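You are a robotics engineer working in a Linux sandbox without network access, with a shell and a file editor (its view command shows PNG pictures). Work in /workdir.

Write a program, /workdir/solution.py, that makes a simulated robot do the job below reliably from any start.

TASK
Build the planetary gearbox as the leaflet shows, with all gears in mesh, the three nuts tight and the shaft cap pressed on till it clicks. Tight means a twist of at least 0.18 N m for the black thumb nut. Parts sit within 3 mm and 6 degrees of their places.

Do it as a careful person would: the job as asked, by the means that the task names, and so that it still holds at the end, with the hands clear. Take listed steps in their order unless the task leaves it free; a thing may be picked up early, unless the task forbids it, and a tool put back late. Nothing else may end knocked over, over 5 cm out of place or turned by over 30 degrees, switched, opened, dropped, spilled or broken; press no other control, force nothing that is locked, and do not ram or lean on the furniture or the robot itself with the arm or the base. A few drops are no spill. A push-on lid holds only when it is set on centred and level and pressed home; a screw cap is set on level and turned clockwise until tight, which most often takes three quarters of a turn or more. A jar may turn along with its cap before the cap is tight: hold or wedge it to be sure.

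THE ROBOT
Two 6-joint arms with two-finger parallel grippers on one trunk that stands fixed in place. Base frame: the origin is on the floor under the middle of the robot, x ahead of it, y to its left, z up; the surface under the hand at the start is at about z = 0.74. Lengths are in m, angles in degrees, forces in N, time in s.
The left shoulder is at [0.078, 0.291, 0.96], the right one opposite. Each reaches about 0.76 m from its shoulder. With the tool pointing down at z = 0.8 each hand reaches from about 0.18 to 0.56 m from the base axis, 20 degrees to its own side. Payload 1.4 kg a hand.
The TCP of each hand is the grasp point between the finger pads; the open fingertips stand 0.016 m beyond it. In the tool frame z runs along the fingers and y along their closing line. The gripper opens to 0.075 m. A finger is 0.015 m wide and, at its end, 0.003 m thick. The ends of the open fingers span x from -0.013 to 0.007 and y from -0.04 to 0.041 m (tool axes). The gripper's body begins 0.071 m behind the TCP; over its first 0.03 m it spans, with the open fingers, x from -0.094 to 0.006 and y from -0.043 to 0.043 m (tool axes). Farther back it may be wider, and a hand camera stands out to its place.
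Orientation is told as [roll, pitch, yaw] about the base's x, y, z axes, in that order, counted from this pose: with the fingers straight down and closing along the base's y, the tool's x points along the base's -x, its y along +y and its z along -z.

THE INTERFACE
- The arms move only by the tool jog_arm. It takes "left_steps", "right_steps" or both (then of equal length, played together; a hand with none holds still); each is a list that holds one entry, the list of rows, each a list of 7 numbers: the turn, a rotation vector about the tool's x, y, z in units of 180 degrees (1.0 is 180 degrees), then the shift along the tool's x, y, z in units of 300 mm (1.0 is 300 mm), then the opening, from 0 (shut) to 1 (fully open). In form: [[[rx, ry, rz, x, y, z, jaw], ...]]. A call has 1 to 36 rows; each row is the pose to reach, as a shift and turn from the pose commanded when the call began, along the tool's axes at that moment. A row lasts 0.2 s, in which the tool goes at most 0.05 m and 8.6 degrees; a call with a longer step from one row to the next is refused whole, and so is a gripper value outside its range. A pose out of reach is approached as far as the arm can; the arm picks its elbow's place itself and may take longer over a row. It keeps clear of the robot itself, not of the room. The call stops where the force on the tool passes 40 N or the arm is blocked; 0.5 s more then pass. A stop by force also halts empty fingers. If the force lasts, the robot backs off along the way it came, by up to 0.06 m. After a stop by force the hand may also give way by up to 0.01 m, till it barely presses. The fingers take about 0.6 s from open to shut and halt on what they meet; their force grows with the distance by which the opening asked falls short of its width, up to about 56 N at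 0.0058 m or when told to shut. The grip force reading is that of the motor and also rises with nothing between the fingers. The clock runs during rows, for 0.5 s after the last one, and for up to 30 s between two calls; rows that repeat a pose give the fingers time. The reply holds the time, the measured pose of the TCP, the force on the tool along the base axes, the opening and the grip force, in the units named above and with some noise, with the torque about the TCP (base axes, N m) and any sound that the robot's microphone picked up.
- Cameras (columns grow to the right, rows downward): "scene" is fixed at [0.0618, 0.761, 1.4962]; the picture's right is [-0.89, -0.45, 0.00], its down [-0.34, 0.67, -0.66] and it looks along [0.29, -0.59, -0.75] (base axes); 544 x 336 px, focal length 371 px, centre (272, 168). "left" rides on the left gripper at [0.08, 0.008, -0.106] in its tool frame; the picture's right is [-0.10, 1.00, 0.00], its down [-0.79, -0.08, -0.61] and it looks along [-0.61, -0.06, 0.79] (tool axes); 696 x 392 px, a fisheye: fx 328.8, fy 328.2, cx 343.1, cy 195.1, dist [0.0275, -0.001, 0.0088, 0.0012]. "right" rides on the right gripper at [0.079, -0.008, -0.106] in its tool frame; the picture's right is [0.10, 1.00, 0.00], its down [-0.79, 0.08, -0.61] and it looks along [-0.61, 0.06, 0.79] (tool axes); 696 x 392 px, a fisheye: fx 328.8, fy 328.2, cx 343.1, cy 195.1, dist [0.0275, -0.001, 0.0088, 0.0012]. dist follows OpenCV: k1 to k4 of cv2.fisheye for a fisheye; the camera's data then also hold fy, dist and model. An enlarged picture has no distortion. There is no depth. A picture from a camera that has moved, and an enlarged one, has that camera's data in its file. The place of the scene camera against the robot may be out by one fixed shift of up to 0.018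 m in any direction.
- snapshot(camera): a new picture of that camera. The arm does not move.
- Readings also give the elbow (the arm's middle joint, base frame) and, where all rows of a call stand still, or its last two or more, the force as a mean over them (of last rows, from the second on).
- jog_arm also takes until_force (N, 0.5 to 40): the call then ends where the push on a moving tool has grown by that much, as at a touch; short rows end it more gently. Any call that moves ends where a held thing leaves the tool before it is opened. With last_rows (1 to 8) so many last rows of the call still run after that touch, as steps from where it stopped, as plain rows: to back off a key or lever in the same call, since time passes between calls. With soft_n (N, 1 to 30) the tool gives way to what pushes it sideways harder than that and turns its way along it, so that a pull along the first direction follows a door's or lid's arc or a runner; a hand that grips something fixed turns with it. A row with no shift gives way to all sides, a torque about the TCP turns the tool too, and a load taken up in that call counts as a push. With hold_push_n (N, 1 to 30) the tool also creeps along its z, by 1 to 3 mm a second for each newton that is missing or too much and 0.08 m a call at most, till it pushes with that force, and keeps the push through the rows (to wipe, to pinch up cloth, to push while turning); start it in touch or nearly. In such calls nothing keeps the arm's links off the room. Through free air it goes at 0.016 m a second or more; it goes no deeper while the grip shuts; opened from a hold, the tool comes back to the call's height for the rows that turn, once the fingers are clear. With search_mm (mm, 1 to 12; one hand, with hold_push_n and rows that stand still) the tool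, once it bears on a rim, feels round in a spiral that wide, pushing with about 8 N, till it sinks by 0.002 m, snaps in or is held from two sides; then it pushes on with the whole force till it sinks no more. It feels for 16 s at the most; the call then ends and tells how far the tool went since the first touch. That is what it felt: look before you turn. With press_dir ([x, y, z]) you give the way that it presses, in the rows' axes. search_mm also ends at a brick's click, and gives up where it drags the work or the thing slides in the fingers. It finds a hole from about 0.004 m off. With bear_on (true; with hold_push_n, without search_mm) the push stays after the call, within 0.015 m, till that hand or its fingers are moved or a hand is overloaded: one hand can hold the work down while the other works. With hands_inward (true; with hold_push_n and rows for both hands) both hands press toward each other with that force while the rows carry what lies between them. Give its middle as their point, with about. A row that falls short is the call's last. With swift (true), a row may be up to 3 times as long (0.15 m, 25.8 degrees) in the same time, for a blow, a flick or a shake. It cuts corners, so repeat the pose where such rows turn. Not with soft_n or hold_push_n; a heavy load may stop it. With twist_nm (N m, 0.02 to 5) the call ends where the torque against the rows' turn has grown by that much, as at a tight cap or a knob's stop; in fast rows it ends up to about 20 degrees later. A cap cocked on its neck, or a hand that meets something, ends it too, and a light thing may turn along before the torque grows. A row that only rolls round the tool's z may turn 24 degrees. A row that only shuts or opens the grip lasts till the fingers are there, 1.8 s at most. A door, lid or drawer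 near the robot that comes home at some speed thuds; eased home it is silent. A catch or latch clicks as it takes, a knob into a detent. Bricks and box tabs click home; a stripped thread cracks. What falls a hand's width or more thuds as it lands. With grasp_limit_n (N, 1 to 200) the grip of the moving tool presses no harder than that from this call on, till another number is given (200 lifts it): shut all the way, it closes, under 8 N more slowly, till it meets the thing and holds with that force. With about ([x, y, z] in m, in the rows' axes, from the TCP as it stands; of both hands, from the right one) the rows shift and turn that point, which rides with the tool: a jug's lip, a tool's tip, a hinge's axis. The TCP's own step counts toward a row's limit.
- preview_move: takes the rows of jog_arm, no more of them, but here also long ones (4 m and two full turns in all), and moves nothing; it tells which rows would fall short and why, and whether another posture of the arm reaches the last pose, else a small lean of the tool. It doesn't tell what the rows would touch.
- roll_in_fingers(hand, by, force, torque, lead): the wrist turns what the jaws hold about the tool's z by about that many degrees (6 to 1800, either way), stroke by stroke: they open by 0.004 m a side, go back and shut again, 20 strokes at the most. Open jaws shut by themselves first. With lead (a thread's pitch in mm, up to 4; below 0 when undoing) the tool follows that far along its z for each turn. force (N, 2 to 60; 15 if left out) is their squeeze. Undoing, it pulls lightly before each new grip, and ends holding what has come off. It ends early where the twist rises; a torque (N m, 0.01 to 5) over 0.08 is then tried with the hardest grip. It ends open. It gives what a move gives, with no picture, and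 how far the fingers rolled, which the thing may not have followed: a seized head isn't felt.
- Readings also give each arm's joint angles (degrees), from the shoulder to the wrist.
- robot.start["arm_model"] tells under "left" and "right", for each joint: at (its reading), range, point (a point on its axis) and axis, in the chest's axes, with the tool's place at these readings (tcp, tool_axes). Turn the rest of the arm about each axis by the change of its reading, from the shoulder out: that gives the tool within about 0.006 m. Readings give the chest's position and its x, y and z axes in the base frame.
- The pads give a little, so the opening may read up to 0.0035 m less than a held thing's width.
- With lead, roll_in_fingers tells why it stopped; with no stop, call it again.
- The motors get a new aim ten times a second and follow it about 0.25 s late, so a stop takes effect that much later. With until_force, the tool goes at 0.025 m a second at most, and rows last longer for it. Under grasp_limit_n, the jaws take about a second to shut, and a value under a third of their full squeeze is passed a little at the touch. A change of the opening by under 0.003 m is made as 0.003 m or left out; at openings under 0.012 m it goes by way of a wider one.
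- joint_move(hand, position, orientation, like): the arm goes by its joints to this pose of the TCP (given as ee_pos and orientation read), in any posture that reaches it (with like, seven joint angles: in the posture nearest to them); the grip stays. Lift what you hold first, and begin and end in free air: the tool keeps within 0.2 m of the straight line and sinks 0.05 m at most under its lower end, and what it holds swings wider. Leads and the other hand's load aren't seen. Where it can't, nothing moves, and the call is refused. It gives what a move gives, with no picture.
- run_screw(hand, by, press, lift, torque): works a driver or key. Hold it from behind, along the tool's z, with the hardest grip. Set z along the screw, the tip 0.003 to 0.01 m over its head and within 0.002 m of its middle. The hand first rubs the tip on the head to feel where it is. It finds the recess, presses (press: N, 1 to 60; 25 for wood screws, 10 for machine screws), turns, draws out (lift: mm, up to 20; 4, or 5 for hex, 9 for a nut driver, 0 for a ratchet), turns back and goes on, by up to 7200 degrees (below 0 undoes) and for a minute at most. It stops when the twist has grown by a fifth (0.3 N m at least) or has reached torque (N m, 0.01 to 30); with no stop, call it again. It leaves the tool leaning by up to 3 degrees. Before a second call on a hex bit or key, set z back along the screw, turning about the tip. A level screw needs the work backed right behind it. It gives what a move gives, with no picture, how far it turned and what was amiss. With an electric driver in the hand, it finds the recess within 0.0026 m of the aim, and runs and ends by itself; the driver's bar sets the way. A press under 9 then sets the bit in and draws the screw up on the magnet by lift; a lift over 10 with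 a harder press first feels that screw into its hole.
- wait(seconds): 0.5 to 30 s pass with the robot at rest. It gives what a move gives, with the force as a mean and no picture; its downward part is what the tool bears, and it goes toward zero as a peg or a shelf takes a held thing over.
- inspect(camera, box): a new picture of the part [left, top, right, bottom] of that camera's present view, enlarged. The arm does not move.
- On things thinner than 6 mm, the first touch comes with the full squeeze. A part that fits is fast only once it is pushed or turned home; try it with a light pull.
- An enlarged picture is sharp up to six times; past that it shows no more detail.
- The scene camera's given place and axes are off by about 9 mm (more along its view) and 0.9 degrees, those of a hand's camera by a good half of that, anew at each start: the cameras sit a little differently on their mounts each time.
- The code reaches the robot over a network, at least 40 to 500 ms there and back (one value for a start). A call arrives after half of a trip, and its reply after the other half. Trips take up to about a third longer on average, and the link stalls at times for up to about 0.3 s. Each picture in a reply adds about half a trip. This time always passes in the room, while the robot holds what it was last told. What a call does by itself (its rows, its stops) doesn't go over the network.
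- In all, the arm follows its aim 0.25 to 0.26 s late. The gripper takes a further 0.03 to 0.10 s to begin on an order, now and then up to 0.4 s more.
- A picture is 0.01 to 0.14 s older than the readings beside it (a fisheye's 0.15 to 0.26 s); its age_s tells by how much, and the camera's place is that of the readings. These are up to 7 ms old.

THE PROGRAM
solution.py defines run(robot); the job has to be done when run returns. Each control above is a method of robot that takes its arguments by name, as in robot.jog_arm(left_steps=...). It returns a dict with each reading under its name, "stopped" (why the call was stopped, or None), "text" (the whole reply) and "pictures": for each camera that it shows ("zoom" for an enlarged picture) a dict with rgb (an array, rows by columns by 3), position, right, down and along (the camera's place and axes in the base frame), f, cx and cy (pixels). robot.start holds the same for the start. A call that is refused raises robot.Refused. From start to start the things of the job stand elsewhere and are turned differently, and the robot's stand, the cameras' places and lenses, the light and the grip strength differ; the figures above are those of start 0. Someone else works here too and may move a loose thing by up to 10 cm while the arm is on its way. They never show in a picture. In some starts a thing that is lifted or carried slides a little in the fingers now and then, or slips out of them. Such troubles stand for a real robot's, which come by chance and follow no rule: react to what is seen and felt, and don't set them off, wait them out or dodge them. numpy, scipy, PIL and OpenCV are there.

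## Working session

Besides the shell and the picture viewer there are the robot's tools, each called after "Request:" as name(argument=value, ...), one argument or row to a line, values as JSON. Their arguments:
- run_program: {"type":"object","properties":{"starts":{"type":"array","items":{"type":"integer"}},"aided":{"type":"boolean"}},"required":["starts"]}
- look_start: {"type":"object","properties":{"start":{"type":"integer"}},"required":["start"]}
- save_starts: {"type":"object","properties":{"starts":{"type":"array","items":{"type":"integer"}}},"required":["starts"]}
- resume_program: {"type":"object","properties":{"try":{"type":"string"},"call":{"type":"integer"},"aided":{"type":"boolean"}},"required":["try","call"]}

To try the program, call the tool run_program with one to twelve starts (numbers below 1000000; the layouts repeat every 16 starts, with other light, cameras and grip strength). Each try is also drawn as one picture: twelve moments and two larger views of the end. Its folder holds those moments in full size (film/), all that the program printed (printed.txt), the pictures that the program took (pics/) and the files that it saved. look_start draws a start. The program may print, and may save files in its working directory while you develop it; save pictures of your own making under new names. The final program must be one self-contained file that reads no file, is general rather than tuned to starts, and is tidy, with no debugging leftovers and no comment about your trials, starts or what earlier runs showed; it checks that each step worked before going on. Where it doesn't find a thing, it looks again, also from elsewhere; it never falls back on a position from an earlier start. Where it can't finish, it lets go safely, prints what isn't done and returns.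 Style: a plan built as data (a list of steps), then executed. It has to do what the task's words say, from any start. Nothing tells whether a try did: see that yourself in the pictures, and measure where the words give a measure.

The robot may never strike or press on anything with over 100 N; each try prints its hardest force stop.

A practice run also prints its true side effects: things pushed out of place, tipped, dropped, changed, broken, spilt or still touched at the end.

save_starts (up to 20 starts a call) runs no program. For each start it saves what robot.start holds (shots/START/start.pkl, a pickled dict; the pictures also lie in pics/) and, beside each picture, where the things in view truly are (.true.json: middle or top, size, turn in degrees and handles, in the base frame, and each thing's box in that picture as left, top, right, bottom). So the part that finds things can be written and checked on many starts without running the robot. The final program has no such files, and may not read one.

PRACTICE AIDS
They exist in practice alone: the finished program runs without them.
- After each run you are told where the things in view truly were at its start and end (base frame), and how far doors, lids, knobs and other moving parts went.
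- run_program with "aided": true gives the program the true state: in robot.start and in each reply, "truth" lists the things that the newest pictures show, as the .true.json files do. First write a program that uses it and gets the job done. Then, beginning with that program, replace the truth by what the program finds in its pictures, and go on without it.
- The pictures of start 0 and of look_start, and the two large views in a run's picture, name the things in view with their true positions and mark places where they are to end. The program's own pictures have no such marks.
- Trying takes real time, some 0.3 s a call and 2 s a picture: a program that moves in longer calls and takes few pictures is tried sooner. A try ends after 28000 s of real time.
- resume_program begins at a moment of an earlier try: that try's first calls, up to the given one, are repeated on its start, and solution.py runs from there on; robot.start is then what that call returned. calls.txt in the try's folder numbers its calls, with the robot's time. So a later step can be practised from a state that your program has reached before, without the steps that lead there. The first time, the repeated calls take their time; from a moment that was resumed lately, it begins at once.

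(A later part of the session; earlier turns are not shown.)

```bash
cd /workdir && ls && wc -l src/*.py && cat cfg.py && cat src/a_geom.py src/b_shape.py src/c_parts.py
```

```text
__pycache__
build.py
cfg.py
crop.py
dev.py
e1.py
e2.py
e3.py
ed.py
f1.py
gv.py
hooks.py
lg.py
load.py
m_collect.py
m_dev.py
m_survey.py
m_wig.py
m_x.py
mem.log
mk.py
mont.py
pics
runs
shots
solution.py
src
src_v1
src_v2
src_v3
src_v4
start0
t1.py
t10.py
t11.py
t12.py
t13.py
t14.py
t15.py
t16.py
t17.py
t18.py
t19.py
t2.py
t20.py
t21.py
t22.py
t23.py
t24.py
t25.py
t26.py
t27.py
t28.py
t29.py
t3.py
t30.py
t31.py
t32.py
t33.py
t34.py
t35.py
t36.py
t4.py
t5.py
t6.py
t7.py
t8.py
t9.py
v
x1.py
x2.py
x3.py
x4.py
x5.py
x6.py
x_cap.py
z_main.py
   83 src/a_geom.py
  147 src/b_shape.py
   68 src/c_parts.py
  189 src/d_fit.py
   86 src/e_hand.py
  281 src/f_arm.py
   82 src/g_spots.py
  244 src/h_scene.py
  106 src/i_ways.py
  298 src/j_work.py
   95 src/k_fasten.py
   57 src/m_plan.py
 1736 total
attempts=8
import itertools
import time
from collections import namedtuple

import cv2
import numpy as np
from scipy.linalg import block_diag
from scipy.spatial import ConvexHull
from scipy.spatial.transform import Rotation

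# ------------------------------------------------------------------ poses (4 x 4, mm, degrees)

UP = np.array([0.0, 0.0, 1.0])


def pose(xyz=(0, 0, 0), turn=None):
    m = np.eye(4)
    m[:3, 3] = xyz
    if turn is not None:
        m[:3, :3] = turn
    return m


def spin(degrees):
    """Rotation matrix of a rotation vector given in degrees."""
    return Rotation.from_rotvec(np.asarray(degrees, float), degrees=True).as_matrix()


def rotvec(turn):
    return Rotation.from_matrix(turn[:3, :3]).as_rotvec(degrees=True)


def upright(xyz, yaw=0.0):
    return pose(xyz, spin(UP * yaw))


def inverse(m):
    return pose(-m[:3, :3].T @ m[:3, 3], m[:3, :3].T)


def apply(m, points):
    return np.asarray(points, float) @ m[:3, :3].T + m[:3, 3]


def shifted(m, xyz):
    return pose(m[:3, 3] + xyz, m[:3, :3])


def turned(m, degrees, about):
    """The pose m turned by a rotation vector about a point."""
    r = spin(degrees)
    return pose(about + r @ (m[:3, 3] - about), r @ m[:3, :3])


def difference(m, reference):
    """Shift and turn that take the reference to m, along the reference's axes."""
    d = inverse(reference) @ m
    return np.r_[d[:3, 3], rotvec(d)]


def nudged(m, step):
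    return m @ pose(step[:3], spin(step[3:]))


def yaw_of(m):
    return np.degrees(np.arctan2(m[1, 0] - m[0, 1], m[0, 0] + m[1, 1]))


def lean_of(m):
    return np.degrees(np.arccos(np.clip(m[2, 2], -1, 1)))


def wrap(angle, period=360.0):
    return (angle + period / 2) % period - period / 2


def polar(radius, degrees):
    a = np.radians(degrees)
    return np.stack([radius * np.cos(a), radius * np.sin(a)], -1)


def norm(v):
    return np.linalg.norm(v, axis=-1)
# ------------------------------------------------------------------ shapes made of upright slabs


def circle(radius, at=(0, 0)):
    return polar(radius, np.linspace(0, 360, int(24 + 2 * radius), endpoint=False)) + at


def hole(radius, at=(0, 0)):
    return circle(radius, at)[::-1]


def rotated(loop, degrees):
    return np.asarray(loop, float) @ spin(UP * degrees)[:2, :2].T


class Slab:
    """Outlines (anticlockwise) and holes (clockwise) extruded from z0 to z1."""
    CELL = 0.25

    def __init__(self, loops, z0, z1, step=1.0, tone=0, seen=True):
        self.loops = [np.asarray(loop, float) for loop in loops]
        self.z0, self.z1, self.step, self.tone, self.seen = z0, z1, step, tone, seen
        corners = np.vstack(self.loops)
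        self.low = corners.min(0) - 1
        self.size = np.ceil((corners.max(0) + 1 - self.low) / self.CELL).astype(int)
        self.mask = np.zeros(self.size[::-1], np.uint8)
        cv2.fillPoly(self.mask, [np.round((loop - self.low) / self.CELL * 16).astype(np.int32)
                                 for loop in self.loops], 1, shift=4)
        self.core = cv2.erode(self.mask, cv2.getStructuringElement(cv2.MORPH_ELLIPSE, (5, 5)))
        self.middle = (corners.min(0) + corners.max(0)) / 2
        self.radius = norm(corners - self.middle).max()

    def placed(self, at):
        """This slab at an upright pose."""
        loops = [rotated(loop, yaw_of(at)) + at[:2, 3] for loop in self.loops]
        return Slab(loops, self.z0 + at[2, 3], self.z1 + at[2, 3], self.step, self.tone, self.seen)

    def covers(self, xy, mask):
        i = np.clip(((xy - self.low) / self.CELL + 0.5).astype(int), 0, self.size - 1)
        return mask[i[..., 1], i[..., 0]] > 0

    def holds(self, p):
        return (p[:, 2] > self.z0) & (p[:, 2] < self.z1) & self.covers(p[:, :2], self.mask)

    def hides(self, p, eye):
        """Which of the points p lie behind this slab as seen from the eye."""
        hidden = np.zeros(len(p), bool)
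        margin = 0.3
        if self.z1 - self.z0 < 2 * margin:
            return hidden
        ray = eye - p
        rise = np.where(np.abs(ray[:, 2]) < 1e-6, 1e-6, ray[:, 2])
        ta, tb = (self.z0 + margin - p[:, 2]) / rise, (self.z1 - margin - p[:, 2]) / rise
        run = norm(ray[:, :2]) + 1e-6
        nearest = ((self.middle - p[:, :2]) * ray[:, :2]).sum(1) / run ** 2
        miss = norm(p[:, :2] + nearest[:, None] * ray[:, :2] - self.middle)
        half = np.sqrt(np.maximum(self.radius ** 2 - miss ** 2, 0)) / run
        t0 = np.maximum.reduce([np.minimum(ta, tb), nearest - half, np.zeros(len(p))])
        t1 = np.minimum.reduce([np.maximum(ta, tb), nearest + half, np.ones(len(p))])
        k = np.flatnonzero(t1 > t0)
        if len(k):
            count = int(np.clip(((t1 - t0) * run)[k].max() / 1.2, 4, 30))
            t = t0[k, None] + (t1 - t0)[k, None] * np.linspace(0, 1, count)
            hidden[k] = self.covers(p[k, None, :2] + t[..., None] * ray[k, None, :2], self.core).any(1)
        return hidden

    def rims(self):
        """Rows of point, outward normal, and +1 on the top rim or -1 on the bottom rim."""
        rows = []
        for loop in self.loops:
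            side = np.roll(loop, -1, 0) - loop
            ends = np.r_[0, np.cumsum(norm(side))]
            count = max(12, int(ends[-1] / self.step))
            s = (np.arange(count) + 0.5) * ends[-1] / count
            k = np.searchsorted(ends, s) - 1
            along = side[k] / norm(side[k])[:, None]
            xy = loop[k] + along * (s - ends[k])[:, None]
            for z, face in ((self.z1, 1), (self.z0, -1)):
                rows.append(np.c_[xy, np.full(count, z), along[:, 1], -along[:, 0], np.tile([0, face], (count, 1))])
        return np.vstack(rows)

    def skin(self):
        """Points all over the walls, some 2.5 mm apart."""
        xy = self.rims()
        xy = xy[xy[:, 6] > 0][::max(1, int(2.5 / self.step)), :2]
        return np.vstack([np.c_[xy, np.full(len(xy), z)] for z in np.arange(self.z1, self.z0, -5.0)])

    def flanks(self, eye):
        """Rows as in rims, with 0 last, along the upright edges of the silhouette."""
        rows = [np.zeros((0, 7))]
        z = np.arange(self.z0 + 1, self.z1 - 0.5, self.step)
        for loop in self.loops:
            side = np.roll(loop, -1, 0) - loop
            out = np.c_[side[:, 1], -side[:, 0]] / norm(side)[:, None]
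            facing = ((eye[:2] - loop) * out).sum(1) > 0
            before = np.roll(out, 1, 0)
            convex = before[:, 0] * out[:, 1] - before[:, 1] * out[:, 0] > 0
            for k in np.flatnonzero((facing != np.roll(facing, 1)) & convex):
                n = (out[k] + before[k]) / norm(out[k] + before[k])
                rows.append(np.c_[np.tile(loop[k], (len(z), 1)), z, np.tile([*n, 0, 0], (len(z), 1))])
        return np.vstack(rows)


class Shape:
    """A rigid part: its slabs, the turn after which it looks the same, and its colour."""

    def __init__(self, slabs, period=0, colour=None):
        self.slabs, self.period, self.colour = slabs, period, colour
        self.rims = [self.exposed(s, s.rims()) if s.seen else np.zeros((0, 7)) for s in slabs]
        self.radius = max(norm(np.vstack(s.loops)).max() for s in slabs)
        self.height = max(s.z1 for s in slabs)
        self.skin = np.vstack([s.skin() for s in slabs if s.z1 - s.z0 > 1])

    def joined(self, other, at):
        """This shape with another one fixed to it."""
        return Shape([*self.slabs, *(slab.placed(at) for slab in other.slabs)], self.period, self.colour)

    def exposed(self, slab, rows):
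        probe = rows[:, :3] + rows[:, 3:6] * 0.4 - np.outer(rows[:, 6], UP) * 0.3
        buried = np.zeros(len(rows), bool)
        for other in self.slabs:
            if other is not slab:
                buried |= other.holds(probe)
        return rows[~buried]

    def hides(self, p, eye):
        hidden = np.zeros(len(p), bool)
        for slab in self.slabs:
            k = np.flatnonzero(~hidden)
            hidden[k] = slab.hides(p[k], eye)
        return hidden

    def edges(self, eye):
        """The edges in sight of the eye. Rows of point, direction along, direction away, is-silhouette, tone."""
        found = []
        for slab, rims in zip(self.slabs, self.rims):
            if not slab.seen:
                continue
            rows = np.vstack([rims, self.exposed(slab, slab.flanks(eye))])
            point, out, face = rows[:, :3], rows[:, 3:6], rows[:, 6]
            wall, level = ((eye - point) * out).sum(1) > 0, (eye[2] - point[:, 2]) * face > 0
            silhouette = (face == 0) | (wall != level)
            along = np.where(face[:, None] == 0, UP, out @ [[0, 1, 0], [-1, 0, 0], [0, 0, 0]])
            rows = np.c_[point, along, out + np.outer(face, UP), silhouette, slab.tone * silhouette]
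            found.append(rows[wall | level | (face == 0)])
        rows = np.vstack(found)
        return rows[~self.hides(rows[:, :3] + 0.15 * rows[:, 6:9] * (1, 1, 0), eye)]
# ------------------------------------------------------------------ the kit (mm; z = 0 is a part's underside)

THIRDS = (0, 120, 240)
POST_CIRCLE, PIN_CIRCLE = 62.0, 30.0
PLATE_TOP, POST_TOP, SHAFT_TOP = 14.0, 100.0, 110.0


def spoke(start, end, half_width, degrees):
    tip = polar(half_width, np.linspace(-90, 90, 7)) + [end, 0]
    return rotated([(start, -half_width), *tip, (start, half_width)], degrees)


def wedge(r0, w0, r1, w1, degrees=0):
    return rotated([(r0, -w0), (r1, -w1), (r1, w1), (r0, w0)], degrees)


def pin(radius, at, z0, z1, step, bevel=1.0):
    return [Slab([circle(radius, at)], z0, z1 - bevel, step), Slab([circle(radius - bevel, at)], z1 - bevel - 0.5, z1, step)]


def gear(phase):
    tooth = [(11.6, -1.88), (14.2, -2.08), (17.1, -0.77), (17.1, 0.77), (14.2, 2.08), (11.6, 1.88)]
    return [Slab([np.vstack([rotated(tooth, phase + a) for a in range(0, 360, 30)])], 1.3, 8.6),
            Slab([circle(11.9)], 0.4, 9.8)]


def carrier(z):
    slabs = [Slab([circle(13), hole(4.4)], z + 0.5, z + 7.8)]
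    for a in THIRDS:
        slabs += [Slab([spoke(8, PIN_CIRCLE, 8.48, a)], z + 0.5, z + 7.8), *pin(4, polar(PIN_CIRCLE, a), z + 7.8, z + 26.1, 0.7)]
    return slabs


def hexagon(radius, phase):
    return polar(radius, np.arange(0, 360, 60) + phase)


def rounded(half_x, half_y, radius):
    return np.vstack([polar(radius, a + np.linspace(0, 90, 7)) + np.sign(polar(1, a + 45)) * (half_x - radius, half_y - radius)
                      for a in range(0, 360, 90)])


FLUTES = np.arange(0, 360, 5)
SHAPES = {
    "base": Shape([Slab([circle(74.9)], 2.9, 12.9, 2.0, tone=-1),
                   Slab([wedge(42, 0.35, 49, 0.35, a) for a in range(0, 360, 15)], PLATE_TOP, PLATE_TOP + 0.01, 1.5, tone=1),
                   *pin(4, (0, 0), PLATE_TOP, SHAFT_TOP, 2.0),
                   *(s for a in THIRDS for s in pin(2.75, polar(POST_CIRCLE, a), PLATE_TOP, POST_TOP, 2.0, 0.8))],
                  120, "black"),
    "spacer": Shape([Slab([circle(8), hole(3.38)], 0.4, 9.55, 0.5)], 0, "white"),
    "red carrier": Shape(carrier(2), 120, "red"),
    "yellow carrier": Shape([*carrier(20), *gear(15), Slab([circle(8)], 9.8, 21)], 120, "yellow"),
    "ring": Shape([Slab([circle(53.95), hole(47.9)], 0.5, 27.45, 2.0),
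                   *(Slab([spoke(52, POST_CIRCLE, 8, a), hole(3.3, polar(POST_CIRCLE, a))], 0.5, 27.45) for a in THIRDS),
                   Slab([wedge(43.2, 0.83, 48.1, 3.78, a) for a in range(5, 360, 10)], 1.4, 8.4, 1.5)], 120, "blue"),
    "planet": Shape([*gear(0), Slab([circle(8), hole(4.3)], 9.8, 18.7, 0.6)], 30, "orange"),
    "sun": Shape([*gear(15), Slab([circle(9)], 9.8, 34.7), Slab([hexagon(8.63, 0), hole(4.3)], 34.7, 46, 0.6)], 60, "white"),
    "bridge": Shape([Slab([circle(19.95), hole(9.55)], 0.5, 7.8),
                     *(Slab([spoke(14, POST_CIRCLE, 8.97, a), hole(3.36, polar(POST_CIRCLE, a))], 0.5, 7.8, 1.2)
                       for a in THIRDS)], 120, "blue"),
    "nut": Shape([Slab([polar(12.35 + 0.4 * np.cos(np.radians(12 * FLUTES)), FLUTES), hole(3.4)], 4.5, 13.9, 0.7, tone=-1),
                  Slab([circle(8)], 0, 4.5, seen=False)], 30, "black"),
    "crank": Shape([Slab([circle(14), hexagon(8.94, 30)[::-1]], 0, 10.9), Slab([wedge(11, 6.9, 45, 6.9)], 0.2, 8.6),
                    Slab([circle(7, (38, 0))], 8.6, 30)], 360, "red"),
    "cap": Shape([Slab([circle(9.5)], 0, 9.1, 0.5), Slab([circle(9)], 9.1, 12, 0.5)], 0, "white"),
    "tray": Shape([Slab([rounded(149, 159, 13), rounded(146, 156, 10)[::-1]], 1, 12.5, 2.0)], 180),
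    "snag": Shape([Slab([circle(3)], 0, 10)]),  # something unseen that a finger has met
}
```

```bash
cd /workdir && cat src/d_fit.py src/e_hand.py src/f_arm.py
```

```text
# ------------------------------------------------------------------ fitting shapes to pictures


class View:
    """A picture without distortion, and the camera's pose when it was taken."""

    def __init__(self, rgb, f, cx, cy, camera):
        self.rgb = np.asarray(rgb, np.float32)
        self.f, self.centre, self.camera = f, np.array([cx, cy]), camera
        grey = self.rgb.mean(2, keepdims=True)
        scale = 1 / max(np.percentile(grey, 85), 40)
        self.signal = cv2.GaussianBlur(np.dstack([grey, self.rgb - grey]) * scale, (0, 0), 1.0)
        self.fields = {}

    def project(self, points):
        p = apply(inverse(self.camera), points)
        return self.f * p[..., :2] / np.maximum(p[..., 2:], 1) + self.centre

    def ray(self, pixel):
        return self.camera[:3, :3] @ np.r_[(np.asarray(pixel) - self.centre) / self.f, 1]

    def on_level(self, pixel, z):
        ray, eye = self.ray(pixel), self.camera[:3, 3]
        return eye + ray * (z - eye[2]) / ray[2]

    def inside(self, pixels, margin=4):
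        return ((pixels > margin) & (pixels < np.array(self.rgb.shape[1::-1]) - 1 - margin)).all(-1)

    def scale_at(self, point):
        """Pixels to the millimetre."""
        return self.f / apply(inverse(self.camera), point)[2]

    def directions(self, shrink):
        """Edge directions (as doubled angles) of the picture made smaller, fading with weak contrast."""
        if shrink not in self.fields:
            small = cv2.GaussianBlur(self.signal, (0, 0), 0.5 * shrink)[::shrink, ::shrink]
            gx, gy = (cv2.Sobel(small, cv2.CV_32F, *d, scale=1 / 8) for d in ((1, 0), (0, 1)))
            c, s = (gx * gx - gy * gy).sum(2), 2 * (gx * gy).sum(2)
            strength = np.hypot(c, s)
            fade = 1 / (np.sqrt(strength + 1e-9) * (np.sqrt(strength) + 0.03))
            self.fields[shrink] = [cv2.GaussianBlur(a * fade, (0, 0), 0.7) for a in (c, s)]
        return self.fields[shrink]


class Outline:
    """The edges of a posed shape that a view should show, less those that other bodies hide."""

    def __init__(self, view, shape, at, others=()):
        eye = view.camera[:3, 3]
        rows = shape.edges(apply(inverse(at), eye))
        world = apply(at, rows[:, :3])
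        keep = view.inside(view.project(world))
        for other, other_at in others:
            k = np.flatnonzero(keep)
            keep[k] = ~other.hides(apply(inverse(other_at), world[k]), apply(inverse(other_at), eye))
        self.view, rows = view, rows[keep]
        self.points, self.along, self.away, self.tone = rows[:, :3], rows[:, 3:6], rows[:, 6:9], rows[:, 10]
        self.weight = np.where(rows[:, 9] > 0, 1.0, 0.35)
        self.place(at)

    def place(self, at):
        self.pixels = self.view.project(apply(at, self.points))
        along, away = (self.view.project(apply(at, self.points + 0.05 * d)) - self.pixels for d in (self.along, self.away))
        self.normals = np.c_[along[:, 1], -along[:, 0]] / (norm(along)[:, None] + 1e-9)
        self.normals *= np.where((away * self.normals).sum(1) < 0, -1, 1)[:, None]

    def slopes(self, at):
        """How far each edge moves across itself, in pixels, for each unit of a nudge of the pose."""
        columns = [self.view.project(apply(nudged(at, 0.01 * e), self.points)) - self.pixels for e in np.eye(6)]
        return np.stack([(c * self.normals).sum(1) for c in columns], 1) / 0.01

    def agreement(self, padded, shrink, span):
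        """How well the edges' directions agree with the picture's for every shift of up to span cells."""
        cells = np.round(np.clip(self.pixels, 0, np.array(self.view.rgb.shape[1::-1]) - 1 - shrink) / shrink).astype(int)
        low, size = cells.min(0), np.ptp(cells, axis=0) + 1
        nx, ny = self.normals.T
        total = 0
        for field, value in zip(padded, (nx * nx - ny * ny, 2 * nx * ny)):
            stencil = np.zeros(size[::-1], np.float32)
            np.add.at(stencil, tuple((cells - low).T[::-1]), value * self.weight / self.weight.sum())
            window = field[low[1] + 1:low[1] + size[1] + 2 * span + 1, low[0] + 1:low[0] + size[0] + 2 * span + 1]
            total = total + cv2.matchTemplate(window, stencil, cv2.TM_CCORR)
        return total

    def peaks(self, reach):
        """Edges of the picture within reach across each edge of the shape: their offsets and strengths."""
        s = np.arange(-reach - 2, reach + 3, dtype=np.float32)
        at = self.pixels[:, None] + s[None, :, None] * self.normals[:, None]
        side = self.normals[:, None, ::-1] * [1.5, -1.5]
        strip = sum(cv2.remap(self.view.signal, (at + k * side).astype(np.float32), None, cv2.INTER_LINEAR,
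                              borderMode=cv2.BORDER_REPLICATE) for k in (-1, 0, 1)) / 3
        change = (strip[:, 2:] - strip[:, :-2]) / 2
        g = norm(change)
        a, b, c = g[:, :-2], g[:, 1:-1], g[:, 2:]
        offset = s[2:-2] + 0.5 * (a - c) / np.minimum(a - 2 * b + c, -1e-9)
        peak = (b >= a) & (b > c)
        strength = np.where(peak, b * b / (b * b + 0.015 ** 2) * (b / b.max(1, keepdims=True).clip(1e-6)) ** 0.5, 0)
        wrong_way = change[:, 1:-1, 0] * self.tone[:, None] > 0
        return np.where(peak, offset, 0), np.where(wrong_way, 0.15 * strength, strength)


class Fit:
    """A pose found in a view, its spread (covariance of a nudge), and the share of edges that agree."""

    def __init__(self, at, spread, score, count):
        self.at, self.spread, self.score, self.count = at, spread, score, count


def spread_of(shift, turn):
    return np.diag(np.r_[np.broadcast_to(shift, 3), np.broadcast_to(turn, 3)].astype(float) ** 2)


def match(offsets, strengths, width):
    """For each edge the offset that it is drawn to, and how sure that is."""
    likely = strengths * np.exp(-0.5 * (offsets / width) ** 2)
    best = likely.argmax(1)[:, None]
    top = np.take_along_axis(likely, best, 1)[:, 0]
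    return np.take_along_axis(offsets, best, 1)[:, 0], top * top / (likely.sum(1) + 0.1)


def refine(view, shape, at, prior, spread, others=(), reach=1.5):
    """Pulls a shape's edges onto the picture's from within reach (mm), weighed against a prior pose."""
    firm = np.linalg.inv(spread)
    scale = view.scale_at(at[:3, 3])
    for width in np.geomspace(max(reach * scale, 2.0), max(0.12 * scale, 0.9), 5):
        outline = Outline(view, shape, at, others)
        count = len(outline.points)
        if count < 20:
            return Fit(prior, spread, 0.0, count)
        for _ in range(3):
            offsets, strengths = outline.peaks(int(2.5 * width + 2))
            offset, sure = match(offsets, strengths, width)
            own_axes = np.kron(np.eye(2), at[:3, :3].T @ prior[:3, :3])
            slopes = outline.slopes(at) @ own_axes
            weight = sure * outline.weight / (0.1 * scale + 0.3) ** 2 * min(0.25, 60 / count)
            information = slopes.T @ (slopes * weight[:, None]) + firm
            step = np.linalg.solve(information, slopes.T @ (weight * offset) - firm @ difference(at, prior))
            at = nudged(at, own_axes @ step)
            outline.place(at)
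    near = (strengths * (np.abs(offsets) < max(1.5, 0.25 * scale))).max(1)
    return Fit(at, np.linalg.inv(information), (near * outline.weight).sum() / outline.weight.sum(), count)


def search(view, shape, at, reach, yaws=(0,), others=(), keep=3, depth=0.0):
    """The likeliest poses among shifts across (reach) and along (depth) the line of sight and turns about the axis."""
    scale = view.scale_at(at[:3, 3])
    shrink = max(1, int(round(scale * np.clip(shape.radius / 30, 0.45, 1.3))))
    span = int(np.ceil(reach * scale / shrink))
    padded = [np.pad(a, span + 1) for a in view.directions(shrink)]
    ray = at[:3, 3] - view.camera[:3, 3]
    step = 1.5 * shrink / scale / shape.radius
    count = int(depth / norm(ray) / step + 0.5)
    found = []
    for yaw in yaws:
        outline = Outline(view, shape, at @ upright((0, 0, 0), yaw), others)
        for farther in step * np.arange(-count, count + 1) if len(outline.points) >= 20 else ():
            trial = shifted(at @ upright((0, 0, 0), yaw), farther * ray)
            outline.place(trial)
            total = outline.agreement(padded, shrink, span)
            tops = np.argwhere(total == cv2.dilate(total, np.ones((7, 7))))
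            for y, x in sorted(tops, key=lambda t: -total[tuple(t)])[:keep]:
                across = np.array([x - span, y - span]) * shrink / scale
                found.append((total[y, x], yaw, across, shifted(trial, view.camera[:3, :2] @ across * (1 + farther))))
    chosen = []
    for _, yaw, across, trial in sorted(found, key=lambda f: -f[0]):
        if len(chosen) < keep and not any(norm(across - a) < 3 and abs(wrap(yaw - y, shape.period or 360)) < 9
                                          for y, a, _ in chosen):
            chosen.append((yaw, across, trial))
    return [trial for _, _, trial in chosen]


def best_fit(view, shape, expected, spread, others=(), most=30.0):
    """The best fit within the spread of an expected pose, searching where that is wide."""
    across, ray = expected[:3, :3].T @ view.camera[:3, :2], apply(inverse(expected), view.camera[:3, 3])
    depth = 2 * np.sqrt(ray @ spread[:3, :3] @ ray) / norm(ray)
    reach = min(3 * np.sqrt(np.linalg.eigvalsh(across.T @ spread[:3, :3] @ across).max()), most)
    turn, step = min(3 * np.sqrt(spread[5, 5]), shape.period / 2), min(7.5, 150 / shape.radius)
    yaws = step * np.arange(-int(turn / step), int(turn / step) + 1)
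    starts = [expected] if reach < 10 and turn < 20 else []
    if reach > 2.5 or len(yaws) > 1:
        starts += search(view, shape, expected, reach, yaws, others, 2, depth)
    firm = np.linalg.inv(spread)

    def merit(fit):
        step = difference(fit.at, expected)
        return fit.score - 0.006 * step @ firm @ step

    fits = [refine(view, shape, at, expected, spread, others, 1.2 + shape.radius * reach / 1200) for at in starts]
    return max(fits, key=merit, default=Fit(expected, spread, 0.0, 0))
# ------------------------------------------------------------------ the hand (tool frame, mm)

JAW = 75.0


class Block:
    """A convex solid."""

    def __init__(self, corners):
        self.corners = np.array(list(corners), float)
        self.planes = np.unique(ConvexHull(self.corners).equations.round(4), axis=0)

    def crossing(self, p, direction, margin):
        """The t at which the lines p + t * direction enter and leave this solid, grown by a margin."""
        rate = direction @ self.planes[:, :3].T
        rate = np.where(np.abs(rate) < 1e-9, 1e-9, rate)
        t = (margin - self.planes[:, 3] - p @ self.planes[:, :3].T) / rate
        return np.where(rate < 0, t, -np.inf).max(1), np.where(rate > 0, t, np.inf).min(1)

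    def hides(self, p, eye):
        enter, leave = self.crossing(p, eye - p, 0.8)
        return (leave > np.maximum(enter, 0)) & (enter < 1)


def box(xs, ys, zs):
    return Block(itertools.product(xs, ys, zs))


FINGER_LEVELS = [(16, 5, -5, 2.2), (0, 7, -21, 4.7), (-30, 8, -53, 15.5), (-47, 8, -90, 23), (-56, 8, -94, 27)]
FINGER = [Block((x, y, z) for z, front, back, thickness in pair for x in (front, back) for y in (0, thickness))
          for pair in zip(FINGER_LEVELS, FINGER_LEVELS[1:])]
PALM = box((-96, 8), (-64, 64), (-105, -55))
CAMERA_AND_WRIST = [box((66, 106), (-26, 26), (-140, -95)), box((-80, 66), (-34, 34), (-200, -105))]


def hand_blocks(tool, gap):
    """The blocks of the fingers and the palm, each with its pose."""
    sides = [tool @ pose((0, sign * gap / 2, 0), np.diag([1, sign, 1])) for sign in (1, -1)]
    return [(block, side) for side in sides for block in FINGER] + [(PALM, tool)]


def headroom(tool, gap, points, margin):
    """By how much the hand has to stay above a pose if it is to come straight down clear of the points."""
    points = points[norm(points[:, :2] - tool[:2, 3]) < 190]
    need = 0.0
    for block, at in hand_blocks(tool, gap) + [(block, tool) for block in CAMERA_AND_WRIST]:
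        corners = apply(at, block.corners)
        near = ((points > corners.min(0) - 2 * margin).all(1) & (points[:, :2] < corners.max(0)[:2] + 2 * margin).all(1))
        if near.any():
            enter, leave = block.crossing(apply(inverse(at), points[near]), -at[2, :3], margin)
            need = max(need, leave[leave > enter].max(initial=0))
    return need


def lowest_point(tool, gap):
    blocks = hand_blocks(tool, gap) + [(block, shifted(tool, -15 * UP)) for block in CAMERA_AND_WRIST]
    return min(apply(at, block.corners)[:, 2].min() for block, at in blocks)


class Fingertips:
    """The outline of the open fingers' ends as the hand's own camera sees it; it is fitted like a shape."""
    radius = 40.0
    LINES = [((7, 6.7, -10), (7, 4.5, 0), (0, 1, 0)), ((7, 4.5, 0), (7, 1.9, 13), (0, 1, 0)),  # from, to, direction away
             ((4.5, 2.0, 16), (4.5, 0, 15.7), (-1, 0, 1)), ((3.5, 0, 15.7), (-5, 0, 15.7), (0, -1, 0)),
             ((-5.5, 0, 15.4), (-19.5, 0, 0.5), (0, -1, 0))]

    def __init__(self, gap):
        rows = []
        for sign, (a, b, away) in itertools.product((1, -1), np.array(self.LINES)):
            a, b, away = np.array([a + (0, gap / 2, 0), b + (0, gap / 2, 0), away]) * (1, sign, 1)
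            rows += [[*(a + t * (b - a)), *((b - a) / norm(b - a)), *away, 1, -1] for t in np.linspace(0.1, 0.9, 16)]
        self.rows = np.array(rows)
        self.period = 360

    def edges(self, eye):
        return self.rows


def attitude(yaw, tilt, bank=0.0):
    """The tool's axes with the fingers down, turned by yaw, their tips swung ahead by tilt and aside by bank."""
    return Rotation.from_euler("xyz", [bank, -tilt, yaw], degrees=True).as_matrix() @ np.diag([-1.0, 1.0, -1.0])


def angles_of(tool):
    bank, pitch, yaw = Rotation.from_matrix(tool[:3, :3] @ np.diag([-1.0, 1.0, -1.0])).as_euler("xyz", degrees=True)
    return np.array([yaw, -pitch, bank])
# ------------------------------------------------------------------ what is believed of the arms and the parts


class Trouble(Exception):
    """A step didn't go as meant."""


class Belief:
    """One Gaussian over all the small corrections: the arms' errors and the places of the parts."""

    def __init__(self):
        self.mean, self.spread = np.zeros(0), np.zeros((0, 0))

    def add(self, sigmas):
        slot = np.arange(len(sigmas)) + len(self.mean)
        self.mean = np.r_[self.mean, np.zeros(len(sigmas))]
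        self.spread = block_diag(self.spread, np.diag(np.square(sigmas)))
        return slot

    def renew(self, slot, sigmas, kept=0.0):
        """Forgets all but a share of what was known of some corrections."""
        self.mean[slot] *= kept
        self.spread[slot] *= kept
        self.spread[:, slot] *= kept
        self.loosen(slot, np.sqrt(1 - kept ** 2) * np.asarray(sigmas))

    def loosen(self, slot, sigmas):
        self.spread[slot, slot] += np.square(sigmas)

    def derive(self, slot, slopes, sigmas):
        """Makes some corrections stand for a linear function of all of them, and then some."""
        change = np.eye(len(self.mean))
        change[slot] = slopes
        self.mean[slot], self.spread = 0, change @ self.spread @ change.T
        self.loosen(slot, sigmas)

    def slopes(self, seen, slots):
        """How the pose that the function seen returns is nudged by each correction."""
        now, slopes = seen(), np.zeros((6, len(self.mean)))
        for k in set(slots):
            self.mean[k] += 1e-3
            slopes[:, k] = difference(seen(), now) / 1e-3
            self.mean[k] -= 1e-3
        return slopes

    def absorb(self, slopes, before, step, after):
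        """Takes in that a pose, expected with the spread before, lay a step away with the spread after."""
        gain = self.spread @ slopes.T @ np.linalg.inv(before)
        self.mean += gain @ step
        self.spread -= gain @ (before - after) @ gain.T
        self.spread = (self.spread + self.spread.T) / 2


class Body:
    """A part, at a pose that is told from what it rests on: the room, another part or a hand."""

    def __init__(self, belief, kind):
        self.belief, self.kind, self.shape = belief, kind, SHAPES[kind]
        self.slot = belief.add(np.zeros(6))
        self.parent, self.anchor = None, pose()
        self.met, self.seat, self.wound = False, None, 0.0  # whether it was ever seen, where it sits, degrees screwed on

    def attach(self, parent, at, sigmas):
        self.parent, self.anchor = parent, inverse(parent.at()) @ at if parent else at
        self.belief.renew(self.slot, sigmas)

    def gripped(self, arm, centre, sigmas):
        """Passes into a hand, whose fingers push a point of the part into the middle between them."""
        slopes = self.belief.slopes(lambda: inverse(arm.at()) @ self.at(), [*arm.slots(), *self.slots()])
        held = inverse(arm.at()) @ self.at()
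        closing = held[1, :3]
        slopes[:3] -= np.outer(closing, closing @ slopes[:3])
        self.parent, self.anchor = arm, shifted(held, (0, -apply(held, centre)[1], 0))
        self.belief.derive(self.slot, slopes, sigmas)

    def local(self):
        return nudged(self.anchor, self.belief.mean[self.slot])

    def at(self):
        return self.parent.at() @ self.local() if self.parent else self.local()

    def slots(self):
        return [*self.slot, *(self.parent.slots() if self.parent else ())]


# ------------------------------------------------------------------ the arms

UPPER_ARM, FOREARM, WRIST, ELBOW_OFFSET = 264.0, 252.3, 73.9, 13.75
TOOL_FROM_WRIST = np.array([44.0, 0.0, 166.4])
ARM_ERRORS = [8, 8, 5, 1, 1, 0.5, 0.3, 0.6, 0.6, 2.5, 1.5, 3, 1.5, 1.5]  # footing, joint zeros, sag of the wrist
MOUNT_ERRORS = [4.5, 4.5, 7, 0.5, 0.5, 0.5]
JOINT_PLAY = [0.08, 0.04, 0.05, 0.08, 0.08, 0.1]
ELBOW_STEP = 8.0  # degrees a row
PICTURE_AGE = 0.3  # s


def unit(degrees, a, b):
    return np.cos(np.radians(degrees)) * a + np.sin(np.radians(degrees)) * b


def arccos(value):
    return np.degrees(np.arccos(np.clip(value, -1, 1)))


def arctan(y, x):
    return np.degrees(np.arctan2(y, x))


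def camera_of(picture):
    axes = Rotation.from_matrix(np.c_[picture["right"], picture["down"], picture["along"]])
    return pose(1000 * np.asarray(picture["position"]), axes.as_matrix())


class Arm:
    """An arm that is told true poses; it commands the readings that its learnt errors call for."""

    def __init__(self, robot, side, belief):
        self.robot, self.side, self.belief = robot, side, belief
        self.sign = 1 if side == "left" else -1
        self.shoulder = 1000 * np.array(robot.start["chest position"]) + (60, 300 * self.sign, 0)
        self.errors, self.mount_error, self.play = (belief.add(s) for s in (ARM_ERRORS, MOUNT_ERRORS, JOINT_PLAY))
        self.heard = []
        self.read(robot.wait(seconds=0.5))
        self.lens = robot.snapshot(camera=side)["pictures"][side]
        self.mount = inverse(self.reading) @ camera_of(self.lens)
        self.command, self.opening = self.reading, JAW
        self.load, self.grip, self.adrift = None, None, False

    def read(self, reply):
        bank, pitch, yaw = reply[self.side + "_orientation"]
        self.reading = pose(1000 * np.array(reply[self.side + "_ee_pos"]), attitude(yaw, -pitch, bank))
        self.gap = 1000 * reply[self.side + "_finger_gap"]
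        self.force = np.array(reply[self.side + "_contact_force"])
        self.torque = np.array(reply[self.side + "_wrist_torque"])
        self.heard += [line for line in reply["text"].splitlines() if line.startswith("heard")]

    def posture(self, tool):
        """The bend of elbow and wrist and the roll for a reading of the tool, and each joint's point and axis."""
        x, _, z = tool[:3, :3].T
        wrist = apply(tool, -TOOL_FROM_WRIST)
        out = (wrist - self.shoulder) * (1, 1, 0)
        out /= norm(out)
        across = np.array([-out[1], out[0], 0])
        pitch = arctan(z @ out, z[2]) % 360
        shoulder, knuckle = self.shoulder + 20 * out, wrist - WRIST * unit(pitch, UP, out)
        span = knuckle - shoulder
        bend = arccos((span @ span - UPPER_ARM ** 2 - FOREARM ** 2) / (2 * UPPER_ARM * FOREARM))
        rise = arctan(span @ out, span[2]) - arccos((UPPER_ARM ** 2 + span @ span - FOREARM ** 2) / (2 * UPPER_ARM * norm(span)))
        swing = unit(pitch + 90, UP, out)
        roll = arctan(x @ np.cross(z, swing), x @ swing)
        axes = [(self.shoulder, UP), (shoulder, across), (shoulder + UPPER_ARM * unit(rise, UP, out), across),
                (knuckle, across), (wrist, swing), (wrist, z)]
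        return (bend, pitch - rise - bend - ELBOW_OFFSET, roll), axes

    def true(self, reading):
        """Where the tool really is at a reading."""
        errors = self.belief.mean[self.errors]
        _, axes = self.posture(reading)
        weight_at = apply(reading, (-44, 0, -96))
        sag = [errors[12 + k] * np.cross(weight_at - point, -0.009 * UP) @ axis for k, (point, axis) in enumerate(axes[3:5])]
        turns = errors[6:12] + self.belief.mean[self.play] + [0, 0, 0, *sag, 0]
        for (point, axis), turn in zip(axes[::-1], turns[::-1]):
            reading = turned(reading, axis * turn, point)
        return shifted(turned(reading, errors[3:6], self.shoulder), errors[:3])

    def reading_for(self, tool, rounds=3):
        reading = tool
        for _ in range(rounds):
            reading = reading @ inverse(self.true(reading)) @ tool
        return reading

    def ease(self, tool):
        """Degrees to spare before a joint's limit at a true pose; below zero it is out of reach."""
        reading = self.reading_for(tool, 1)
        (bend, pitch, roll), _ = self.posture(reading)
        if reading[0, 3] < 170:
            return -90.0
        return min(bend - 14, 148 - bend, 86 - abs(pitch), 115 - abs(roll))

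    def at(self):
        return self.true(self.reading)

    def slots(self):
        return [*self.errors, *self.play]

    def camera(self):
        return self.at() @ nudged(self.mount, self.belief.mean[self.mount_error])

    def bearing(self, point):
        return arctan(*(point - self.shoulder)[1::-1])

    def aim(self):
        """The true pose that was last asked for."""
        return self.true(self.command)

    def take_bearings(self, share=0.5):
        """In free air: makes up for a share of the arm's lag, or for all of it if a stop has left the command unknown."""
        lag = difference(self.reading, self.command)
        self.command, self.adrift = nudged(self.command, lag if self.adrift or norm(lag) > 14 else share * lag), False

    def holds(self, width):
        return width - 3.5 < self.gap < width + 1

    def follow(self, path, rest=1, **options):
        """Goes through true poses and openings of the fingers, one a row, and returns the last reply."""
        start, reading, aims = self.reading, self.command, []
        for entry in [*path, *path[-1:] * rest]:
            if np.isscalar(entry):
                self.opening = float(np.clip(entry, 0, JAW))
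            else:
                reading = self.reading_for(entry)
            aims.append((reading, self.opening))
        while aims:
            steps = [(difference(reading, self.command), opening) for reading, opening in aims[:36]]
            count = next((k for k, (step, _) in enumerate(steps) if norm(step[3:]) > 168), len(steps))
            rows = [[*step[3:] / 180, *step[:3] / 300, opening / JAW] for step, opening in steps[:count]]
            reply = self.robot.jog_arm(**{self.side + "_steps": [rows]}, **options)
            self.read(reply)
            self.command, aims = (self.reading, []) if reply["stopped"] else (aims[count - 1][0], aims[count:])
            self.adrift |= bool(reply["stopped"])
        self.belief.renew(self.play, JOINT_PLAY, 0.85 * np.exp(-norm(difference(self.reading, start)) / 100))
        if self.load and self.opening == 0 and self.gap < self.grip.width - 4:
            raise Trouble(f"the {self.load.kind} has slipped from the fingers")
        return reply

    def line(self, start, end, stride, swing):
        """Poses from start to end, at most a stride (mm) and a swing (degrees) apart."""
        a, b = angles_of(start), angles_of(end)
        for angles, tool in ((a, start), (b, end)):
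            angles[0] = self.bearing(tool[:3, 3]) + wrap(angles[0] - self.bearing(tool[:3, 3]))

        def between(share):
            return pose(start[:3, 3] + share * (end[:3, 3] - start[:3, 3]), attitude(*(a + share * (b - a))))

        shares = np.linspace(0, 1, 9)
        bends = np.diff([self.posture(between(share))[0][0] for share in shares])
        rows = np.maximum(max(norm(end[:3, 3] - start[:3, 3]) / stride, norm(b - a) / swing) / 8, np.abs(bends) / ELBOW_STEP)
        ends = np.linspace(0, rows.sum(), int(rows.sum()) + 2)[1:]
        return [between(share) for share in np.interp(ends, np.r_[0, rows.cumsum()], shares)]

    def move(self, *stations, stride=30.0, swing=7.0, dwell=1, **options):
        """Goes in straight lines through some poses, dwelling at each for some rows."""
        path, here = [], self.aim()
        for station in stations:
            if norm(difference(station, here)) > 0.5 or (station is stations[-1] and not path):
                path += [*path[-1:] * dwell, *self.line(here, station, stride, swing)]
                here = station
        return self.follow(path, **options)

    def set_opening(self, opening):
        self.follow([opening], rest=0)

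    def pixels(self, points):
        """Where points show in the fisheye's picture."""
        seen = apply(inverse(self.camera()), points)
        aside = norm(seen[..., :2]) + 1e-9
        angle = np.arctan2(aside, seen[..., 2])
        angle = angle * np.polyval([*self.lens["dist"][::-1], 1], angle ** 2)
        return (angle / aside)[..., None] * seen[..., :2] * (self.lens["f"], self.lens["fy"]) + (self.lens["cx"], self.lens["cy"])

    def picture(self, control, name, **options):
        """A picture that was exposed with the arm at rest."""
        for _ in range(3):
            time.sleep(PICTURE_AGE)
            picture = control(camera=self.side, **options)["pictures"][name]
            before, self.reading = self.reading, camera_of(picture) @ inverse(self.mount)
            dlog("     crept", difference(self.reading, before))
            if norm(difference(self.reading, before)) < 1.5:
                break
        return picture

    def overview(self):
        return self.picture(self.robot.snapshot, self.side)["rgb"]

    def look(self, point, radius):
        """An enlarged picture of the ball round a point, or of the nearest that the camera sees."""
        size = np.array(self.lens["rgb"].shape[1::-1])
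        half = np.clip(self.lens["f"] * np.arctan2(radius, norm(point - self.camera()[:3, 3])), 58, size[1] / 2)
        middle = np.clip(self.pixels(point), half, size - half)
        zoom = self.picture(self.robot.inspect, "zoom", box=[int(v) for v in (*(middle - half), *(middle + half))])
        return View(zoom["rgb"], zoom["f"], zoom["cx"], zoom["cy"], self.camera())
```

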